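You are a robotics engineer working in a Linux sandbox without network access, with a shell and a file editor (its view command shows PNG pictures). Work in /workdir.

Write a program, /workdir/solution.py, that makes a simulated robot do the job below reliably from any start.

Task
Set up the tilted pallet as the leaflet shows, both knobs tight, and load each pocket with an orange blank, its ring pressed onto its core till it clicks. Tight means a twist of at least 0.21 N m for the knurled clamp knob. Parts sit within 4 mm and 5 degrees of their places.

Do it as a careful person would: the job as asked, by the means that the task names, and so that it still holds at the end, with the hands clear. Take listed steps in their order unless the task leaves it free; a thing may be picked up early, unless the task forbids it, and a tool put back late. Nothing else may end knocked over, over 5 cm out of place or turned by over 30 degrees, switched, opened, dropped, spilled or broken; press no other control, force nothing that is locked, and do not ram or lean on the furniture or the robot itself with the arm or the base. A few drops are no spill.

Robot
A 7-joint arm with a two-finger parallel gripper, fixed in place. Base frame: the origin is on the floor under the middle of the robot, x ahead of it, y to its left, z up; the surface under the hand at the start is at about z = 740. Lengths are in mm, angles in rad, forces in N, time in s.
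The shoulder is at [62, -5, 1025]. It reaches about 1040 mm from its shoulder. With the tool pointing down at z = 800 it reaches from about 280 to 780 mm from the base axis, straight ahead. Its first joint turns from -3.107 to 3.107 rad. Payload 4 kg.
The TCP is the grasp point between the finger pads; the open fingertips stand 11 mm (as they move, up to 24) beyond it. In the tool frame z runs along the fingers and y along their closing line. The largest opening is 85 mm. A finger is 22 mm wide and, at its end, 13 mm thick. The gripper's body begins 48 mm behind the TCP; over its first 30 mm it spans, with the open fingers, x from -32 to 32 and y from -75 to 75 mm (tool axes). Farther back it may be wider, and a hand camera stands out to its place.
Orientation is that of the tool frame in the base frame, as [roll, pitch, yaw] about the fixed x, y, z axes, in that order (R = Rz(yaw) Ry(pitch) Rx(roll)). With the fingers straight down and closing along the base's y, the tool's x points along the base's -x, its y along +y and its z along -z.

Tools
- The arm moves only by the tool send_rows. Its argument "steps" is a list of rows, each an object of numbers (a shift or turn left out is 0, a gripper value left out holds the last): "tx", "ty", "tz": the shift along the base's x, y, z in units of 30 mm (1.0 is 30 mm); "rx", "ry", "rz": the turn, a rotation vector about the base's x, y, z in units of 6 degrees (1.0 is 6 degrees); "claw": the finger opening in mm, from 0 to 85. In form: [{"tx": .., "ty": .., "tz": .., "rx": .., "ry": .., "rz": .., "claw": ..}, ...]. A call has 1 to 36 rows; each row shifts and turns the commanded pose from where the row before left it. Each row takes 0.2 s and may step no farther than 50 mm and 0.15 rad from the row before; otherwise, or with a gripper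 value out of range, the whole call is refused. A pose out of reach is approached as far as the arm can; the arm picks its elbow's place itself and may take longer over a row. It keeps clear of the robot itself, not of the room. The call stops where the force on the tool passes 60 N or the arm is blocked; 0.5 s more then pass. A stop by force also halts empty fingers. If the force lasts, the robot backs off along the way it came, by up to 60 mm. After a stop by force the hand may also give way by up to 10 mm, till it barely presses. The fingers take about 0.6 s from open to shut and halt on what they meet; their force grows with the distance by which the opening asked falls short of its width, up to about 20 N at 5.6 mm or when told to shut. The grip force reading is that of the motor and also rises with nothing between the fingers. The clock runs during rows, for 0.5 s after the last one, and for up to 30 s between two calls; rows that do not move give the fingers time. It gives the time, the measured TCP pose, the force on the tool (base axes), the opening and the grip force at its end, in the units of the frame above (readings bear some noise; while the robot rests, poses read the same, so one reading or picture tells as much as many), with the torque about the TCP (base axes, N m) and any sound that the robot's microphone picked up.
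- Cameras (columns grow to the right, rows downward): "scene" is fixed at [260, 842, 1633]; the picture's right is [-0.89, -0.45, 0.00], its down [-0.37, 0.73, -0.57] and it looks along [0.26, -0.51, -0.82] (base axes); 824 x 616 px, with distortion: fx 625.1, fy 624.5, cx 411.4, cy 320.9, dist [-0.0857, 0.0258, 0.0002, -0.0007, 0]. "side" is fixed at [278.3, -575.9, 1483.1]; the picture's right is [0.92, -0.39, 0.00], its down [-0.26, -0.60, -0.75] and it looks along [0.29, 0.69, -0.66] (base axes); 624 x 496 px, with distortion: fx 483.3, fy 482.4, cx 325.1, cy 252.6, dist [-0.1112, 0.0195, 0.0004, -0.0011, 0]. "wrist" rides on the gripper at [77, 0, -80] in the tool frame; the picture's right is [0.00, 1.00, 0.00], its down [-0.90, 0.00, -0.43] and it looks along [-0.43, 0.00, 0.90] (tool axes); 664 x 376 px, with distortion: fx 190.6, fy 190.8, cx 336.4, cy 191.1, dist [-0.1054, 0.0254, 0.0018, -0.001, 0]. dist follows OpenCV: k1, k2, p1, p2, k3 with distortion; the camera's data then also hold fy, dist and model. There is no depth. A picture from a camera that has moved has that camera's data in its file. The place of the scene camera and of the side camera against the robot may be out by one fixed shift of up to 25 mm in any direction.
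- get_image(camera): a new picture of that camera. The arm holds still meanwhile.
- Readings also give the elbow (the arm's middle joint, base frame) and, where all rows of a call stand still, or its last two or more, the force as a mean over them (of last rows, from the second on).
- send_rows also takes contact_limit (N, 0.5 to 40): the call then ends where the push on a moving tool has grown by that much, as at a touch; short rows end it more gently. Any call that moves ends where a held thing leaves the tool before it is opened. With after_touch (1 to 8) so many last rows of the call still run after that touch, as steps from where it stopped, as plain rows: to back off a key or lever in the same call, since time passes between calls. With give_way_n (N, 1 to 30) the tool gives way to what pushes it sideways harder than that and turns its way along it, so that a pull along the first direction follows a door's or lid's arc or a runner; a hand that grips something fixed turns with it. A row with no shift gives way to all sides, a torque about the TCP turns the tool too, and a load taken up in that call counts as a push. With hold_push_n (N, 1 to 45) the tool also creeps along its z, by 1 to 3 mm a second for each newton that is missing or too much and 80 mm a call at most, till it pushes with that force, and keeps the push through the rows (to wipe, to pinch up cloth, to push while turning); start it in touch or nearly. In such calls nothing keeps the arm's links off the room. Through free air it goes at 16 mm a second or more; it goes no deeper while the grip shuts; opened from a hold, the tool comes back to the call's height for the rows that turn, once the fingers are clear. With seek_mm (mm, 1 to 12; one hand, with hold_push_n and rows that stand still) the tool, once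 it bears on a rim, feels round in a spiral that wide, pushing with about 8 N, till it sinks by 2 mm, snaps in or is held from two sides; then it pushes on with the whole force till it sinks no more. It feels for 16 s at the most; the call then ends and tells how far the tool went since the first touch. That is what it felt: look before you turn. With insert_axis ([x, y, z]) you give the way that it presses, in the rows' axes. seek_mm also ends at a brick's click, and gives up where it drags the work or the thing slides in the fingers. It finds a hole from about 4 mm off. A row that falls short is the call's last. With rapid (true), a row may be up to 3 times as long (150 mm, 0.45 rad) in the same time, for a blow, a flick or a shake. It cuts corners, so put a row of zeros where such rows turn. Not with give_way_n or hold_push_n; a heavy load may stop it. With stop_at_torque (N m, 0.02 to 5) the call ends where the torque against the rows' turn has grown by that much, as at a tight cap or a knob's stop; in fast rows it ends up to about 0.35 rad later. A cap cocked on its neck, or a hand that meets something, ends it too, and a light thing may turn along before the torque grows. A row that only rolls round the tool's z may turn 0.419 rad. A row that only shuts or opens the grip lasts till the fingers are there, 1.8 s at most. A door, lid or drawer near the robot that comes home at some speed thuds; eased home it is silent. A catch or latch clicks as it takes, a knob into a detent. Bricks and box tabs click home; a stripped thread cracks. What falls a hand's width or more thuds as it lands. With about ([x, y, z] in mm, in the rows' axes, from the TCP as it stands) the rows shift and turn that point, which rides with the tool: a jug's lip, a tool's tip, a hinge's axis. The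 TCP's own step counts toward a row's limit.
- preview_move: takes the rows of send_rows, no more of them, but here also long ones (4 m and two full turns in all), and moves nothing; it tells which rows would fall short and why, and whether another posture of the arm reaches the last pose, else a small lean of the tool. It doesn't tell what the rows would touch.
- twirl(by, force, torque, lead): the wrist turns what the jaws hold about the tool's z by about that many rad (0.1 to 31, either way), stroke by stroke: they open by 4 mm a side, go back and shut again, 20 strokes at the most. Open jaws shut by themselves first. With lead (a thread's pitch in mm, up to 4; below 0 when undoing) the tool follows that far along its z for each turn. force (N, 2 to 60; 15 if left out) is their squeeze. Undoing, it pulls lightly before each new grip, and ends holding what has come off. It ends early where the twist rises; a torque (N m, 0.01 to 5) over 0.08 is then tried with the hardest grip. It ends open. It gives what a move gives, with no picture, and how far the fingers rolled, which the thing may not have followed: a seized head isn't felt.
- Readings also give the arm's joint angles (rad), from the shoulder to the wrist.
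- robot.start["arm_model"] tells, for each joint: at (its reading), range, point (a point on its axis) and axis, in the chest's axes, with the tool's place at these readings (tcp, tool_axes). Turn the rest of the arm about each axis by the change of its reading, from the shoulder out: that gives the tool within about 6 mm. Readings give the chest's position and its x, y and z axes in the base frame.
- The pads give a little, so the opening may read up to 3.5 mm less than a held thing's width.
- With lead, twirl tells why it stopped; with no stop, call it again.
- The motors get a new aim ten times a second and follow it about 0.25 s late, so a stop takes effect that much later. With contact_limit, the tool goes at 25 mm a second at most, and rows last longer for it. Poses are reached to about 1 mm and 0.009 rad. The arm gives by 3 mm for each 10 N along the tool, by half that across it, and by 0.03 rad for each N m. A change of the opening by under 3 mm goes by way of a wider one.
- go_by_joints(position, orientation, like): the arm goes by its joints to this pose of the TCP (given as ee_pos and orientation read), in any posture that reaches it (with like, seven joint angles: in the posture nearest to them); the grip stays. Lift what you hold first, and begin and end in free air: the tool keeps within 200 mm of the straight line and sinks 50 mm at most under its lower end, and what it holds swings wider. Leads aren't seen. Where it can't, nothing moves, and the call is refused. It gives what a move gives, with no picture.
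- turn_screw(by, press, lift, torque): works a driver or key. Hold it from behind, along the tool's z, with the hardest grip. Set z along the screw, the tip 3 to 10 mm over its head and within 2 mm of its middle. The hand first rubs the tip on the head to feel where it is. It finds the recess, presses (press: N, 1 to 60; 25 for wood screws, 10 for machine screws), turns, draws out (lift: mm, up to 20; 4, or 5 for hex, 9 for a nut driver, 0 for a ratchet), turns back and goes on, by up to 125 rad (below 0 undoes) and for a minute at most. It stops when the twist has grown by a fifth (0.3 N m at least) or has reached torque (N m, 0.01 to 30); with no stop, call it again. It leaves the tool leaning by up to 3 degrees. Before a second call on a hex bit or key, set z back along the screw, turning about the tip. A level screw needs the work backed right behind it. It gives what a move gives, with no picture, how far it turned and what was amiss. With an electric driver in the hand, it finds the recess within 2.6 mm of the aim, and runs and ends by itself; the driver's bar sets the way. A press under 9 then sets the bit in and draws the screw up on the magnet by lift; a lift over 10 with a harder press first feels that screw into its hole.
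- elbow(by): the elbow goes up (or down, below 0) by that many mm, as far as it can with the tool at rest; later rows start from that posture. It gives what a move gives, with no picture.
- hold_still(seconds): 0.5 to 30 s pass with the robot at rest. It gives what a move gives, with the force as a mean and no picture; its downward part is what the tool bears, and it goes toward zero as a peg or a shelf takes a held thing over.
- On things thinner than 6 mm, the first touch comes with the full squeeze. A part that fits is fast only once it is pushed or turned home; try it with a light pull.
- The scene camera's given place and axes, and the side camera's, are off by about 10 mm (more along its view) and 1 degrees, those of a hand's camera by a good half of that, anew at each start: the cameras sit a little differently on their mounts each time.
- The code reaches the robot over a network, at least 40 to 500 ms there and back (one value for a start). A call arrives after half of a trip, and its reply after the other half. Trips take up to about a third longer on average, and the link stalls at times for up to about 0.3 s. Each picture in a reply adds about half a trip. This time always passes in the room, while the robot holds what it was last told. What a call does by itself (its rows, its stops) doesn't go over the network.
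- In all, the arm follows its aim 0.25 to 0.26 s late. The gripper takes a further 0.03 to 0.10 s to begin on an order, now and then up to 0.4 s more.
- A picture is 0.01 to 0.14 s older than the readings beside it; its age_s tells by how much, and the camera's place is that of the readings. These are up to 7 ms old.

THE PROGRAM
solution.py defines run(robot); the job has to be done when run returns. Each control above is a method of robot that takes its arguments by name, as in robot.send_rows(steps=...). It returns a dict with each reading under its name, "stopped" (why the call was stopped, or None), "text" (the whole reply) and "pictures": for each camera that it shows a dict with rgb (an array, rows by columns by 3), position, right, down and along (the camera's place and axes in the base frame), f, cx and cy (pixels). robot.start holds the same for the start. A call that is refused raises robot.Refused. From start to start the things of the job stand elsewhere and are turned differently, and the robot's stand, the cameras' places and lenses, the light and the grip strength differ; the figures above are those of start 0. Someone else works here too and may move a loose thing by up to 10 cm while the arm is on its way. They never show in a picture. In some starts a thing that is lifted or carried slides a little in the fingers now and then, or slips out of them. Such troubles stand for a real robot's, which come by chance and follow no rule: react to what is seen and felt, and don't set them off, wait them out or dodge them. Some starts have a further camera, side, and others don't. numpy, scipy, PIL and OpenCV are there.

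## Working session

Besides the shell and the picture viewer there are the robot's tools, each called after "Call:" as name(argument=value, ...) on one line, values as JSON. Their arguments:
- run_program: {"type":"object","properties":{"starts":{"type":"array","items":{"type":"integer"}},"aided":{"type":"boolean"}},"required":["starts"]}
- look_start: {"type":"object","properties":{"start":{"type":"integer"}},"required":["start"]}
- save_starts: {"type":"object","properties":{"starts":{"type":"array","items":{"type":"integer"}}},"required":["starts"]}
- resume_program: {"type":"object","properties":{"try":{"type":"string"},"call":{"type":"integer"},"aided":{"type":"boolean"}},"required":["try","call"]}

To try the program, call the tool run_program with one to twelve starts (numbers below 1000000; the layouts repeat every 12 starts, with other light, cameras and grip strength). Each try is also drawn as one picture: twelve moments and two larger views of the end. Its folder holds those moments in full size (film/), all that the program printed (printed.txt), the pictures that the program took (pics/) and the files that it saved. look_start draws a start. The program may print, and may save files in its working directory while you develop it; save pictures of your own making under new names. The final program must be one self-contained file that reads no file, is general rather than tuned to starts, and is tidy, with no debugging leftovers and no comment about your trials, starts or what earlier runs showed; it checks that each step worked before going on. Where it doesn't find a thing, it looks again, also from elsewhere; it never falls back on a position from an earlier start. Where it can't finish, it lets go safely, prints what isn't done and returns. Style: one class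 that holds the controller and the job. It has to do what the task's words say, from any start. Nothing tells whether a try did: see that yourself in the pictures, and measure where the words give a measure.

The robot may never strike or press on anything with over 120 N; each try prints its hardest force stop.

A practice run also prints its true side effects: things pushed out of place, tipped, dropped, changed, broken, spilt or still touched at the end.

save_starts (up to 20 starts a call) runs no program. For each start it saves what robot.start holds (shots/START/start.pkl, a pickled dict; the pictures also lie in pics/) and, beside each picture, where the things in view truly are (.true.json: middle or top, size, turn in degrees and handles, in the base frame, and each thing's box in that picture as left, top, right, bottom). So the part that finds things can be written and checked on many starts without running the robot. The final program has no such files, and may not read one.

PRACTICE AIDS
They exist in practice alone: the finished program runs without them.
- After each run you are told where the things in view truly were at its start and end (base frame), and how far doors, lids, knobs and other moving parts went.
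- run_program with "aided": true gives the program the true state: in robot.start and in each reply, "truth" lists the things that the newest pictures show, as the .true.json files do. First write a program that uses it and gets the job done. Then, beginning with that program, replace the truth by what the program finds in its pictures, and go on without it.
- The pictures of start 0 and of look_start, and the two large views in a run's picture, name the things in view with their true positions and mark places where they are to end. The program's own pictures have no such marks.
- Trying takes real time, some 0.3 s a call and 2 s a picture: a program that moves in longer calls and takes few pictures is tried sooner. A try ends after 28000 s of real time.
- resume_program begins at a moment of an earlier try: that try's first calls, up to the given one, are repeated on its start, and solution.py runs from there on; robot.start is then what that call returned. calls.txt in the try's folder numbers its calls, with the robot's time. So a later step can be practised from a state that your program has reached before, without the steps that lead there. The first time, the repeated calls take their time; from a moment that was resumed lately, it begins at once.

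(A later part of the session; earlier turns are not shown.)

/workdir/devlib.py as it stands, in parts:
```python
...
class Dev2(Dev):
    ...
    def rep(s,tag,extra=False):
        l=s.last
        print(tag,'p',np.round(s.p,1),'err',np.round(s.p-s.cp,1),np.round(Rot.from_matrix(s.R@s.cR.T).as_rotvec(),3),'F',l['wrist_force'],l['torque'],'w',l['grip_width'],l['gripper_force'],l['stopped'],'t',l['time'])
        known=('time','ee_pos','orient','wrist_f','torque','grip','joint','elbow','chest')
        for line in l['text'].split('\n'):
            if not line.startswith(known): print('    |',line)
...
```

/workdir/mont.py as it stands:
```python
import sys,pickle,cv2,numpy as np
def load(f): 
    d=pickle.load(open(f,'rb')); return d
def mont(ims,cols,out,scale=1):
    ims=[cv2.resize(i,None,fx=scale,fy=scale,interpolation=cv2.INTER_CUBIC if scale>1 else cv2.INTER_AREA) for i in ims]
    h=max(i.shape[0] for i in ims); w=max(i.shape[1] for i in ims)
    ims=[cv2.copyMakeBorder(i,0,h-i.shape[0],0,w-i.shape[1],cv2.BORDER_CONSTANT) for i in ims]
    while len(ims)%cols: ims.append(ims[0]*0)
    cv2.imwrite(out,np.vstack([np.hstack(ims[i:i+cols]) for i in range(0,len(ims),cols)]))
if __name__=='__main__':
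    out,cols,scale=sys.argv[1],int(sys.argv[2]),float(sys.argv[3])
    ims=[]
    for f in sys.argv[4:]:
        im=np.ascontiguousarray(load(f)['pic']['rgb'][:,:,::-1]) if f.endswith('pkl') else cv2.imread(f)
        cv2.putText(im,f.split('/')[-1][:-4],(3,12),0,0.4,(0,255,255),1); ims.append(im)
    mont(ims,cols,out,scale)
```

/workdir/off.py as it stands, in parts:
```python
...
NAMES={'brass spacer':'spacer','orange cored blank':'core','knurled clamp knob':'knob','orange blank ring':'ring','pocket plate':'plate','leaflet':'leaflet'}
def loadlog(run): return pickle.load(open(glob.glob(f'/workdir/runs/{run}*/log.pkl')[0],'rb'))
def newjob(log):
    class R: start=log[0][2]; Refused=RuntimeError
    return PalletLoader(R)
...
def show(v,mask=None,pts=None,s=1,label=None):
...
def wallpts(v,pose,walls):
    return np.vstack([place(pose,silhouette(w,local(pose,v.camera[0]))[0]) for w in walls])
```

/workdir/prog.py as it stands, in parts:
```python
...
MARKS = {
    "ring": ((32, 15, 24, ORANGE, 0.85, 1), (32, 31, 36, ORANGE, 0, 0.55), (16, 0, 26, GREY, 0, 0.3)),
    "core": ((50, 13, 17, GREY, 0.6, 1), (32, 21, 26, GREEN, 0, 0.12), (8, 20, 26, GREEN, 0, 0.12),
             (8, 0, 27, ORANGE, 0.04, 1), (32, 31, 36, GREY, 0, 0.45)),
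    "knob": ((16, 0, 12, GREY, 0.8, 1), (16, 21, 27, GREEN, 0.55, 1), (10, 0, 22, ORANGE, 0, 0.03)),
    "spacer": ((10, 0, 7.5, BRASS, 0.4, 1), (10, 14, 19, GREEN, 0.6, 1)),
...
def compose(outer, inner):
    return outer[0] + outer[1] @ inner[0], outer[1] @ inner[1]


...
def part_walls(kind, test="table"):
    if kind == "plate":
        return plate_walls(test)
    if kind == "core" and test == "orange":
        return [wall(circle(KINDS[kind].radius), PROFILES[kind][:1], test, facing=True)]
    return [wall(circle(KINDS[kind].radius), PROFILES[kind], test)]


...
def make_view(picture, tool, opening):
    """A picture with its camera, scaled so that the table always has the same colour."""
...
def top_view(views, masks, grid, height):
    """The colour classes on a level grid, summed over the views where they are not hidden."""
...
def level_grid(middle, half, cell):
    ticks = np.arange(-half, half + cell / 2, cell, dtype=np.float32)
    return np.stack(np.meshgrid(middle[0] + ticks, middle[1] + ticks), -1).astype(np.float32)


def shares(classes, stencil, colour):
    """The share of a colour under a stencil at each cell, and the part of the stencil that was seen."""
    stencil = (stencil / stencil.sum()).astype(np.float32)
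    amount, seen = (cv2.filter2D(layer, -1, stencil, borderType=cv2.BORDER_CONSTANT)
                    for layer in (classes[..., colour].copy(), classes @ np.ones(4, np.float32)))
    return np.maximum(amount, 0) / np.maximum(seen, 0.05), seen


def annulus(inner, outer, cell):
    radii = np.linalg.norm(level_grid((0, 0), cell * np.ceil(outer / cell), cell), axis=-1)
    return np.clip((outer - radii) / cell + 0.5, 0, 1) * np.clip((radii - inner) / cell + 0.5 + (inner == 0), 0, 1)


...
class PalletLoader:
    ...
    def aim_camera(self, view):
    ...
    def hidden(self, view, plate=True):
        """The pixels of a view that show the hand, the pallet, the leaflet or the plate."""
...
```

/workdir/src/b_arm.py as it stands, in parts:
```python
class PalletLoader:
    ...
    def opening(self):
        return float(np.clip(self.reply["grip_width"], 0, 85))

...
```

Call:
run_program(starts=[25,26,27,28,30,31], aided=true)

```text
start 25: the program ran to its end; ended at 630 s after 299 calls; force stops 0; side effects: none; picture: runs/012_start25/film.png
truly, at the start (base frame, mm): pocket plate middle [101.0, 613.0, 754.0], turned -123.0 degrees; brass spacer middle [124.0, 368.0, 748.0], turned -42.0 degrees; brass spacer middle [265.0, 335.0, 748.0], turned 15.0 degrees; orange cored blank middle [558.0, -50.0, 766.0], turned 100.0 degrees; orange cored blank middle [534.0, 226.0, 766.0], turned 9.0 degrees; orange cored blank middle [634.0, -7.0, 766.0], turned 43.0 degrees; orange cored blank middle [767.0, 3.0, 766.0], turned -110.0 degrees; orange cored blank middle [808.0, 188.0, 766.0], turned -55.0 degrees; knurled clamp knob middle [281.0, 236.0, 750.0], turned 103.0 degrees; knurled clamp knob middle [552.0, 393.0, 750.0], turned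 -116.0 degrees; orange blank ring middle [568.0, 84.0, 756.0], turned -62.0 degrees; orange blank ring middle [758.0, 322.0, 756.0], turned -155.0 degrees; orange blank ring middle [699.0, 218.0, 756.0], turned -179.0 degrees; orange blank ring middle [733.0, 122.0, 756.0], turned 165.0 degrees; orange blank ring middle [388.0, 125.0, 756.0], turned 41.0 degrees
truly, at the end (base frame, mm): pocket plate middle [382.0, 382.0, 810.0], turned -45.0 degrees; brass spacer middle [496.0, 323.0, 799.0], turned -85.0 degrees; brass spacer middle [323.0, 495.0, 799.0], turned 14.0 degrees; orange cored blank middle [290.0, 430.0, 797.0], turned 158.0 degrees; orange cored blank middle [441.0, 369.0, 816.0], turned 69.0 degrees; orange cored blank middle [371.0, 441.0, 817.0], turned 146.0 degrees; orange cored blank middle [361.0, 361.0, 797.0], turned -65.0 degrees; orange cored blank middle [431.0, 289.0, 797.0], turned 112.0 degrees; knurled clamp knob middle [317.0, 490.0, 827.0], turned -55.0 degrees; knurled clamp knob middle [490.0, 317.0, 827.0], turned 72.0 degrees; orange blank ring middle [284.0, 425.0, 822.0], turned -33.0 degrees; orange blank ring middle [425.0, 284.0, 822.0], turned -143.0 degrees; orange blank ring middle [365.0, 435.0, 842.0], turned 180.0 degrees; orange blank ring middle [435.0, 363.0, 842.0], turned -134.0 degrees; orange blank ring middle [355.0, 355.0, 822.0], turned 72.0 degrees; leaflet middle [574.0, 641.0, 873.0], turned -35.0 degrees
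calls 300 real 566 in calls 524 seated 15

start 26: the program ran to its end; ended at 590 s after 286 calls; force stops 0; side effects: none; picture: runs/012_start26/film.png
truly, at the start (base frame, mm): pocket plate middle [543.0, 538.0, 754.0], turned -5.0 degrees; brass spacer middle [358.0, 150.0, 748.0], turned 150.0 degrees; brass spacer middle [473.0, -31.0, 748.0], turned 54.0 degrees; orange cored blank middle [338.0, -135.0, 766.0], turned 100.0 degrees; orange cored blank middle [424.0, 81.0, 766.0], turned -50.0 degrees; orange cored blank middle [483.0, -274.0, 766.0], turned 89.0 degrees; orange cored blank middle [799.0, -46.0, 766.0], turned -100.0 degrees; orange cored blank middle [681.0, -95.0, 766.0], turned -50.0 degrees; knurled clamp knob middle [425.0, 360.0, 750.0], turned 45.0 degrees; knurled clamp knob middle [341.0, 236.0, 750.0], turned -59.0 degrees; orange blank ring middle [386.0, -252.0, 756.0], turned -22.0 degrees; orange blank ring middle [556.0, -74.0, 756.0], turned -108.0 degrees; orange blank ring middle [644.0, -191.0, 756.0], turned -178.0 degrees; orange blank ring middle [502.0, -177.0, 756.0], turned -169.0 degrees; orange blank ring middle [702.0, -274.0, 756.0], turned 23.0 degrees
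truly, at the end (base frame, mm): pocket plate middle [540.0, 201.0, 810.0], turned -90.0 degrees; brass spacer middle [578.0, 78.0, 799.0], turned 150.0 degrees; brass spacer middle [579.0, 322.0, 799.0], turned 84.0 degrees; orange cored blank middle [510.0, 299.0, 797.0], turned 142.0 degrees; orange cored blank middle [573.0, 251.0, 816.0], turned -5.0 degrees; orange cored blank middle [572.0, 151.0, 816.0], turned 158.0 degrees; orange cored blank middle [509.0, 101.0, 796.0], turned -82.0 degrees; orange cored blank middle [511.0, 200.0, 797.0], turned -24.0 degrees; knurled clamp knob middle [571.0, 78.0, 827.0], turned -125.0 degrees; knurled clamp knob middle [571.0, 322.0, 827.0], turned 113.0 degrees; orange blank ring middle [503.0, 200.0, 822.0], turned 54.0 degrees; orange blank ring middle [564.0, 151.0, 841.0], turned -64.0 degrees; orange blank ring middle [565.0, 251.0, 842.0], turned -102.0 degrees; orange blank ring middle [502.0, 299.0, 822.0], turned -137.0 degrees; orange blank ring middle [501.0, 101.0, 822.0], turned 68.0 degrees
calls 287 real 564 in calls 535 seated 15

start 27: the program ran to its end; ended at 540 s after 281 calls; force stops 0; side effects: none; picture: runs/012_start27/film.png
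truly, at the start (base frame, mm): pocket plate middle [139.0, 651.0, 754.0], turned -97.0 degrees; brass spacer middle [229.0, 481.0, 748.0], turned 119.0 degrees; brass spacer middle [332.0, 558.0, 748.0], turned -69.0 degrees; orange cored blank middle [453.0, 111.0, 766.0], turned 77.0 degrees; orange cored blank middle [655.0, 275.0, 766.0], turned 133.0 degrees; orange cored blank middle [635.0, 50.0, 766.0], turned -154.0 degrees; orange cored blank middle [659.0, 154.0, 766.0], turned 8.0 degrees; orange cored blank middle [711.0, 359.0, 766.0], turned 167.0 degrees; knurled clamp knob middle [329.0, 308.0, 750.0], turned -140.0 degrees; knurled clamp knob middle [431.0, 252.0, 750.0], turned 26.0 degrees; orange blank ring middle [533.0, 30.0, 756.0], turned -157.0 degrees; orange blank ring middle [544.0, 170.0, 756.0], turned 87.0 degrees; orange blank ring middle [512.0, 528.0, 756.0], turned -76.0 degrees; orange blank ring middle [771.0, 62.0, 756.0], turned 2.0 degrees; orange blank ring middle [770.0, 235.0, 756.0], turned -161.0 degrees
truly, at the end (base frame, mm): pocket plate middle [453.0, 382.0, 810.0], turned -45.0 degrees; brass spacer middle [393.0, 496.0, 799.0], turned 59.0 degrees; brass spacer middle [566.0, 323.0, 799.0], turned -144.0 degrees; orange cored blank middle [511.0, 370.0, 816.0], turned 152.0 degrees; orange cored blank middle [432.0, 361.0, 797.0], turned 176.0 degrees; orange cored blank middle [360.0, 431.0, 797.0], turned -92.0 degrees; orange cored blank middle [441.0, 441.0, 817.0], turned -9.0 degrees; orange cored blank middle [502.0, 291.0, 797.0], turned 165.0 degrees; knurled clamp knob middle [388.0, 490.0, 827.0], turned 65.0 degrees; knurled clamp knob middle [560.0, 317.0, 827.0], turned -161.0 degrees; orange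 blank ring middle [435.0, 435.0, 842.0], turned -142.0 degrees; orange blank ring middle [505.0, 364.0, 842.0], turned 103.0 degrees; orange blank ring middle [354.0, 426.0, 822.0], turned -75.0 degrees; orange blank ring middle [427.0, 356.0, 822.0], turned 47.0 degrees; orange blank ring middle [497.0, 285.0, 822.0], turned -131.0 degrees
calls 282 real 480 in calls 457 seated 15

start 28: the program ran to its end; ended at 628 s after 293 calls; force stops 0; side effects: none; picture: runs/012_start28/film.png
truly, at the start (base frame, mm): pocket plate middle [148.0, 733.0, 754.0], turned -21.0 degrees; brass spacer middle [480.0, 558.0, 748.0], turned -89.0 degrees; brass spacer middle [528.0, 543.0, 748.0], turned 107.0 degrees; orange cored blank middle [209.0, 464.0, 766.0], turned 139.0 degrees; orange cored blank middle [599.0, 224.0, 766.0], turned 10.0 degrees; orange cored blank middle [699.0, 187.0, 766.0], turned 142.0 degrees; orange cored blank middle [831.0, 310.0, 766.0], turned 2.0 degrees; orange cored blank middle [602.0, 446.0, 766.0], turned -159.0 degrees; knurled clamp knob middle [292.0, 326.0, 750.0], turned 108.0 degrees; knurled clamp knob middle [251.0, 399.0, 750.0], turned 65.0 degrees; orange blank ring middle [523.0, 55.0, 756.0], turned 71.0 degrees; orange blank ring middle [692.0, 346.0, 756.0], turned 147.0 degrees; orange blank ring middle [620.0, 98.0, 756.0], turned 11.0 degrees; orange blank ring middle [442.0, 152.0, 756.0], turned 105.0 degrees; orange blank ring middle [506.0, 260.0, 756.0], turned -148.0 degrees
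truly, at the end (base frame, mm): pocket plate middle [382.0, 453.0, 810.0], turned -45.0 degrees; brass spacer middle [496.0, 394.0, 799.0], turned -88.0 degrees; brass spacer middle [323.0, 566.0, 799.0], turned 136.0 degrees; orange cored blank middle [361.0, 431.0, 797.0], turned 136.0 degrees; orange cored blank middle [441.0, 441.0, 817.0], turned 84.0 degrees; orange cored blank middle [370.0, 512.0, 817.0], turned -128.0 degrees; orange cored blank middle [431.0, 361.0, 797.0], turned -12.0 degrees; orange cored blank middle [290.0, 501.0, 797.0], turned -145.0 degrees; knurled clamp knob middle [317.0, 561.0, 827.0], turned -45.0 degrees; knurled clamp knob middle [490.0, 388.0, 827.0], turned -159.0 degrees; orange blank ring middle [284.0, 496.0, 822.0], turned 117.0 degrees; orange blank ring middle [425.0, 356.0, 822.0], turned 161.0 degrees; orange blank ring middle [364.0, 506.0, 842.0], turned 10.0 degrees; orange blank ring middle [435.0, 435.0, 842.0], turned 164.0 degrees; orange blank ring middle [355.0, 425.0, 822.0], turned -69.0 degrees
calls 294 real 562 in calls 528 seated 15

start 30: the program ran to its end; ended at 536 s after 273 calls; force stops 0; side effects: none; picture: runs/012_start30/film.png
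truly, at the start (base frame, mm): pocket plate middle [598.0, 574.0, 754.0], turned 98.0 degrees; brass spacer middle [741.0, 332.0, 748.0], turned -176.0 degrees; brass spacer middle [400.0, -121.0, 748.0], turned -138.0 degrees; orange cored blank middle [374.0, 42.0, 766.0], turned -13.0 degrees; orange cored blank middle [562.0, -48.0, 766.0], turned -4.0 degrees; orange cored blank middle [383.0, -211.0, 766.0], turned 24.0 degrees; orange cored blank middle [665.0, 112.0, 766.0], turned -47.0 degrees; orange cored blank middle [656.0, -14.0, 766.0], turned -4.0 degrees; knurled clamp knob middle [448.0, 295.0, 750.0], turned 2.0 degrees; knurled clamp knob middle [426.0, 350.0, 750.0], turned 31.0 degrees; orange blank ring middle [378.0, -45.0, 756.0], turned -80.0 degrees; orange blank ring middle [459.0, -19.0, 756.0], turned -7.0 degrees; orange blank ring middle [845.0, -139.0, 756.0], turned -72.0 degrees; orange blank ring middle [535.0, -154.0, 756.0], turned -160.0 degrees; orange blank ring middle [627.0, -150.0, 756.0], turned -164.0 degrees
truly, at the end (base frame, mm): pocket plate middle [540.0, 201.0, 810.0], turned -90.0 degrees; brass spacer middle [579.0, 78.0, 799.0], turned -160.0 degrees; brass spacer middle [579.0, 322.0, 799.0], turned -64.0 degrees; orange cored blank middle [511.0, 301.0, 797.0], turned -7.0 degrees; orange cored blank middle [574.0, 150.0, 817.0], turned 41.0 degrees; orange cored blank middle [574.0, 251.0, 817.0], turned 113.0 degrees; orange cored blank middle [511.0, 100.0, 797.0], turned -36.0 degrees; orange cored blank middle [509.0, 200.0, 797.0], turned 27.0 degrees; knurled clamp knob middle [571.0, 78.0, 827.0], turned -151.0 degrees; knurled clamp knob middle [571.0, 322.0, 827.0], turned -125.0 degrees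; orange blank ring middle [503.0, 301.0, 822.0], turned -51.0 degrees; orange blank ring middle [501.0, 200.0, 822.0], turned -7.0 degrees; orange blank ring middle [503.0, 100.0, 822.0], turned -44.0 degrees; orange blank ring middle [566.0, 150.0, 842.0], turned -114.0 degrees; orange blank ring middle [566.0, 251.0, 842.0], turned -89.0 degrees; leaflet middle [867.0, 292.0, 873.0], turned -90.0 degrees
calls 274 real 533 in calls 502 seated 15

start 31: the program ran to its end; ended at 537 s after 276 calls; force stops 0; side effects: none; picture: runs/012_start31/film.png
truly, at the start (base frame, mm): pocket plate middle [189.0, 655.0, 754.0], turned -45.0 degrees; brass spacer middle [450.0, 337.0, 748.0], turned 175.0 degrees; brass spacer middle [248.0, 445.0, 748.0], turned -164.0 degrees; orange cored blank middle [450.0, 221.0, 766.0], turned 173.0 degrees; orange cored blank middle [810.0, 311.0, 766.0], turned 155.0 degrees; orange cored blank middle [753.0, 103.0, 766.0], turned 38.0 degrees; orange cored blank middle [738.0, 240.0, 766.0], turned 103.0 degrees; orange cored blank middle [691.0, -25.0, 766.0], turned 173.0 degrees; knurled clamp knob middle [273.0, 390.0, 750.0], turned 11.0 degrees; knurled clamp knob middle [626.0, 249.0, 750.0], turned -73.0 degrees; orange blank ring middle [648.0, 56.0, 756.0], turned -39.0 degrees; orange blank ring middle [535.0, 166.0, 756.0], turned -11.0 degrees; orange blank ring middle [617.0, 539.0, 756.0], turned 101.0 degrees; orange blank ring middle [880.0, 105.0, 756.0], turned 140.0 degrees; orange blank ring middle [754.0, 407.0, 756.0], turned -95.0 degrees
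truly, at the end (base frame, mm): pocket plate middle [488.0, 418.0, 810.0], turned -45.0 degrees; brass spacer middle [602.0, 358.0, 799.0], turned 159.0 degrees; brass spacer middle [429.0, 531.0, 799.0], turned -179.0 degrees; orange cored blank middle [475.0, 477.0, 816.0], turned 143.0 degrees; orange cored blank middle [537.0, 326.0, 797.0], turned -161.0 degrees; orange cored blank middle [396.0, 467.0, 797.0], turned 84.0 degrees; orange cored blank middle [467.0, 397.0, 797.0], turned 134.0 degrees; orange cored blank middle [547.0, 406.0, 817.0], turned -96.0 degrees; knurled clamp knob middle [423.0, 525.0, 827.0], turned -164.0 degrees; knurled clamp knob middle [596.0, 353.0, 827.0], turned 142.0 degrees; orange blank ring middle [542.0, 400.0, 842.0], turned 36.0 degrees; orange blank ring middle [469.0, 471.0, 842.0], turned -12.0 degrees; orange blank ring middle [390.0, 461.0, 822.0], turned 103.0 degrees; orange blank ring middle [531.0, 321.0, 822.0], turned -176.0 degrees; orange blank ring middle [462.0, 391.0, 822.0], turned -79.0 degrees
calls 277 real 516 in calls 473 seated 15
```

```bash
cd /workdir && python3 an.py 012
```

```text
#### 012_start25 calls 300 real 566 in calls 524 seated 15
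  #1 survey -> None [388.8 389.5 782.3] table 740.2 mount [ -1.5 2.5 -10.9] ['c', 'c', 'c', 'c', 'k', 'k', 'r', 'r', 'r', 'r', 'r', 's', 's']
core2  #146 find_seated core -> [296.5 437.3 772.5] [-2.3 0.2 -0. ] share 0.75 n 12
core4  #166 see_again core[808.1 188.1 740.2] -> None 
core4  #167 search core -> None 
core4  #172 see_again core[808.4 188.9 740.2] -> None 
core4  #173 search core -> None 
core4  #178 see_again core[807.2 188.4 740.2] -> None 
core4  #179 search core -> None 
core4  #184 see_again core[808.2 188.7 740.2] -> None 
core4  #185 search core -> None 
core4  #191 take core[808.9 188.6 740.2] -> False lean 21 roll -44 w 50.5
core4  #198 see_again core[808.9 188.6 740.2] -> None 
core4  #199 search core -> None 
core4  #221 find_seated core -> [437.5 295.6 772.4] [-0.1 1.5 -0. ] share 0.35 n 6
#### 012_start26 calls 287 real 564 in calls 535 seated 15
ring4  #279 check_hold -> None [-0.4 -0.1 2.9 0. 0.7 0. ] share 0.93 n 28
#### 012_start27 calls 282 real 480 in calls 457 seated 15
core1  #140 find_seated core -> [517. 375.6 792.3] [ 0.2 -0.1 0. ] share 0.31 n 5
core3  #177 send_rows seek [ 0.2 -33.3 61.6] w 36.0 row 4: it sank and bears again, or [[3.3, 3.9, ']
core3  #180 find_seated core -> [437.1 366.4 772.7] [-0.3 -0.3 -0. ] share 0.31 n 5
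#### 012_start28 calls 294 real 562 in calls 528 seated 15
spacer0  #27 check_hold -> None [-0.5 0.2 -2.4 -0. 0.9 -0. ] share 1.00 n 24
core2  #153 send_rows [] [-109.5 -49.8 114.5] w 0.0 row 8: the held thing left the tool []
core2  #153 go [272.5 484.4 875.3] -> False 
core3  #169 see_again core[829.1 307.8 740. ] -> None 
core3  #170 search core -> None 
core4  #194 see_again core[827.1 309.1 739.9] -> None 
core4  #195 search core -> None 
core4  #207 check_hold -> None [0. 0. 0. 0. 0. 0.] share 0.00 n 0
core4  #211 send_rows seek [100.7 -40.8 62.5] w 36.0 row 4: it sank and bears again, or [[4.6, 2.9, ']
core4  #214 find_seated core -> [436.9 366.2 772.9] [0. 0. 0.] share 0.00 n 0
#### 012_start30 calls 274 real 533 in calls 502 seated 15
plate0  #57 check_hold -> None [ 1.2 0.9 -1.6 0.1 -0.4 -0. ] share 0.88 n 141
knob1  #87 see_again knob[447.6 295.8 739.8] -> None 
knob1  #88 search knob -> None 
core1  #138 send_rows seek [50.1 33.3 61.7] w 36.0 row 4: it sank and bears again, or [[5.4, -0.5,']
core1  #141 find_seated core -> [582.1 150.5 792.2] [-0.1 -0.4 0. ] share 0.33 n 5
core2  #155 find_seated core -> [519.1 300.6 772.5] [-2.7 0.2 -0. ] share 0.73 n 11
core3  #173 send_rows seek [ 0.7 -35.8 61.4] w 36.0 row 4: it sank and bears again, or [[3.8, -0.3,']
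core4  #193 send_rows seek [ 98.9 -33.9 61. ] w 36.0 row 4: it sank and bears again, or [[4.2, 0.7, ']
#### 012_start31 calls 277 real 516 in calls 473 seated 15
spacer0  #31 send_rows seek [-121.4 31.8 27.7] w 18.0 row 4: it sank and bears again, or [[-0.3, -1.0']
core0  #113 find_seated core -> [481.5 482.3 791.7] [-0.8 -0.2 -0. ] share 0.38 n 6
core1  #129 find_seated core -> [552.2 411.6 791.7] [-0.2 -0.6 -0. ] share 0.38 n 6
core4  #171 see_again core[809.8 311.1 739.8] -> None 
core4  #172 search core -> None 
core4  #182 check_hold -> None [0. 0. 0. 0. 0. 0.] share 0.00 n 0
core4  #190 send_rows seek [ 97.9 -41.4 63.8] w 35.6 row 4: it sank and bears again, or [[2.6, 3.1, ']
core4  #193 find_seated core -> [543.1 331.7 772.1] [0. 0. 0.] share 0.00 n 0
```

```bash
cd /workdir && cat >> off.py <<'EOF'
def state_at(run,call,log=None):
    log=log or loadlog(run); S=pickle.load(open(glob.glob(f'/workdir/runs/{run}*/states.pkl')[0],'rb'))
    s=[x for x in S if x[0]<=call][-1]; j=newjob(log); j.__dict__.update(pickle.loads(s[3]))
    j.reply=[l[2] for l in log[:call] if 'ee_pos' in l[2]][-1]
    v=None
    if log[call][0]=='get_image':
        v=j.aim_camera(make_view(log[call][2]['pictures']['wrist'],j.tool,j.opening)); v.truth=log[call][2].get('truth')
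    return j,v,s[2]
def changes(run):
    log=loadlog(run)
    for i,(n,kw,r,_) in enumerate(log):
        if 'left the tool' in str(r.get('stopped')):
            print(run,i,r['ee_pos'],[l for l in r['text'].split('\n') if 'heard' in l])
            prev={(t['name'],tuple(t['centre'])) for t in log[i-1][2].get('truth',[])}
            for k in (i,i+1,i+2):
                print('   ',k,[(NAMES[t['name']],t['centre'],t['tilt']) for t in log[k][2].get('truth',[]) if (t['name'],tuple(t['centre'])) not in prev])
EOF
cat > t16.py <<'EOF'
from off import *
changes('012_start28')
log=loadlog('012_start25')
for i in range(189,198): r=log[i][2]; print(i,log[i][0],r.get('ee_pos'),r.get('grip_width'),r.get('wrist_force'),r.get('stopped'),[t['centre'] for t in r.get('truth',[]) if 'cored' in t['name'] and t['centre'][0]>700])
ims=[]
for run,c in (('012_start25',166),('012_start25',178),('012_start28',169),('012_start30',87),('012_start28',207),('012_start28',214)):
    j,v,a=state_at(run,c)
    pose=a[0].pose if a and hasattr(a[0],'pose') else a[1] if a else compose(v.tool,j.held.pose)
    kind=a[0].kind if a and hasattr(a[0],'pose') else 'core'
    ims.append(show(v,j.hidden(v) if c<200 else v.hand,wallpts(v,pose,part_walls(kind)),label=f'{run} {c}'))
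    if c<200:
        grid=level_grid(pose[0],50,2.5)
        for h,i,o,col,lo,hi in MARKS[kind]:
            sh,seen=shares(top_view([v],[j.hidden(v)],grid,j.table+h),annulus(i,o,2.5),col); print('%.2f/%.2f'%(sh[20,20],seen[20,20]),end=' ')
        print()
mont(ims,3,'v/m.png')
EOF
python3 t16.py
```

```text
012_start28 153 [253.2, 478.7, 877.3] []
    153 [('core', [170.0, 483.0, 766.0], 0), ('leaflet', [608.0, 726.0, 873.0], 0)]
    154 [('core', [170.0, 483.0, 766.0], 0), ('leaflet', [608.0, 726.0, 873.0], 0)]
    155 [('core', [170.0, 483.0, 766.0], 0), ('leaflet', [608.0, 726.0, 873.0], 0)]
189 send_rows [784.5, 200.8, 865.3] 50.3 [0.5, -0.3, 0.3] None [[808.0, 188.0, 766.0]]
190 get_image None None None None [[808.0, 188.0, 766.0]]
191 send_rows [805.4, 190.0, 805.7] 50.3 [0.5, 0.0, 0.3] None [[830.0, 129.0, 766.0]]
192 send_rows [804.9, 191.1, 806.2] 50.3 [0.1, 0.3, -0.8] None [[830.0, 129.0, 766.0]]
193 send_rows [804.7, 191.0, 804.7] 50.3 [0.1, -0.6, -0.4] None [[830.0, 129.0, 766.0]]
194 send_rows [804.4, 190.4, 804.2] 0.2 [-0.2, 0.2, 0.2] None [[830.0, 129.0, 766.0]]
195 send_rows [804.5, 190.4, 804.3] 50.5 [0.5, 0.4, -0.4] None [[830.0, 129.0, 766.0]]
196 send_rows [784.4, 202.7, 865.1] 50.5 [1.4, -0.3, -0.6] None [[830.0, 129.0, 766.0]]
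197 send_rows [790.1, 155.1, 862.7] 50.5 [-0.4, 0.3, 0.8] None [[830.0, 129.0, 766.0]]
0.97/1.00 0.00/1.00 0.00/1.00 0.15/1.00 0.00/1.00 
0.96/1.00 0.00/1.00 0.00/1.00 0.15/1.00 0.00/1.00 
0.96/1.00 0.00/1.00 0.00/1.00 0.16/1.00 0.00/1.00 
0.99/0.99 1.00/0.66 0.00/0.91 
```

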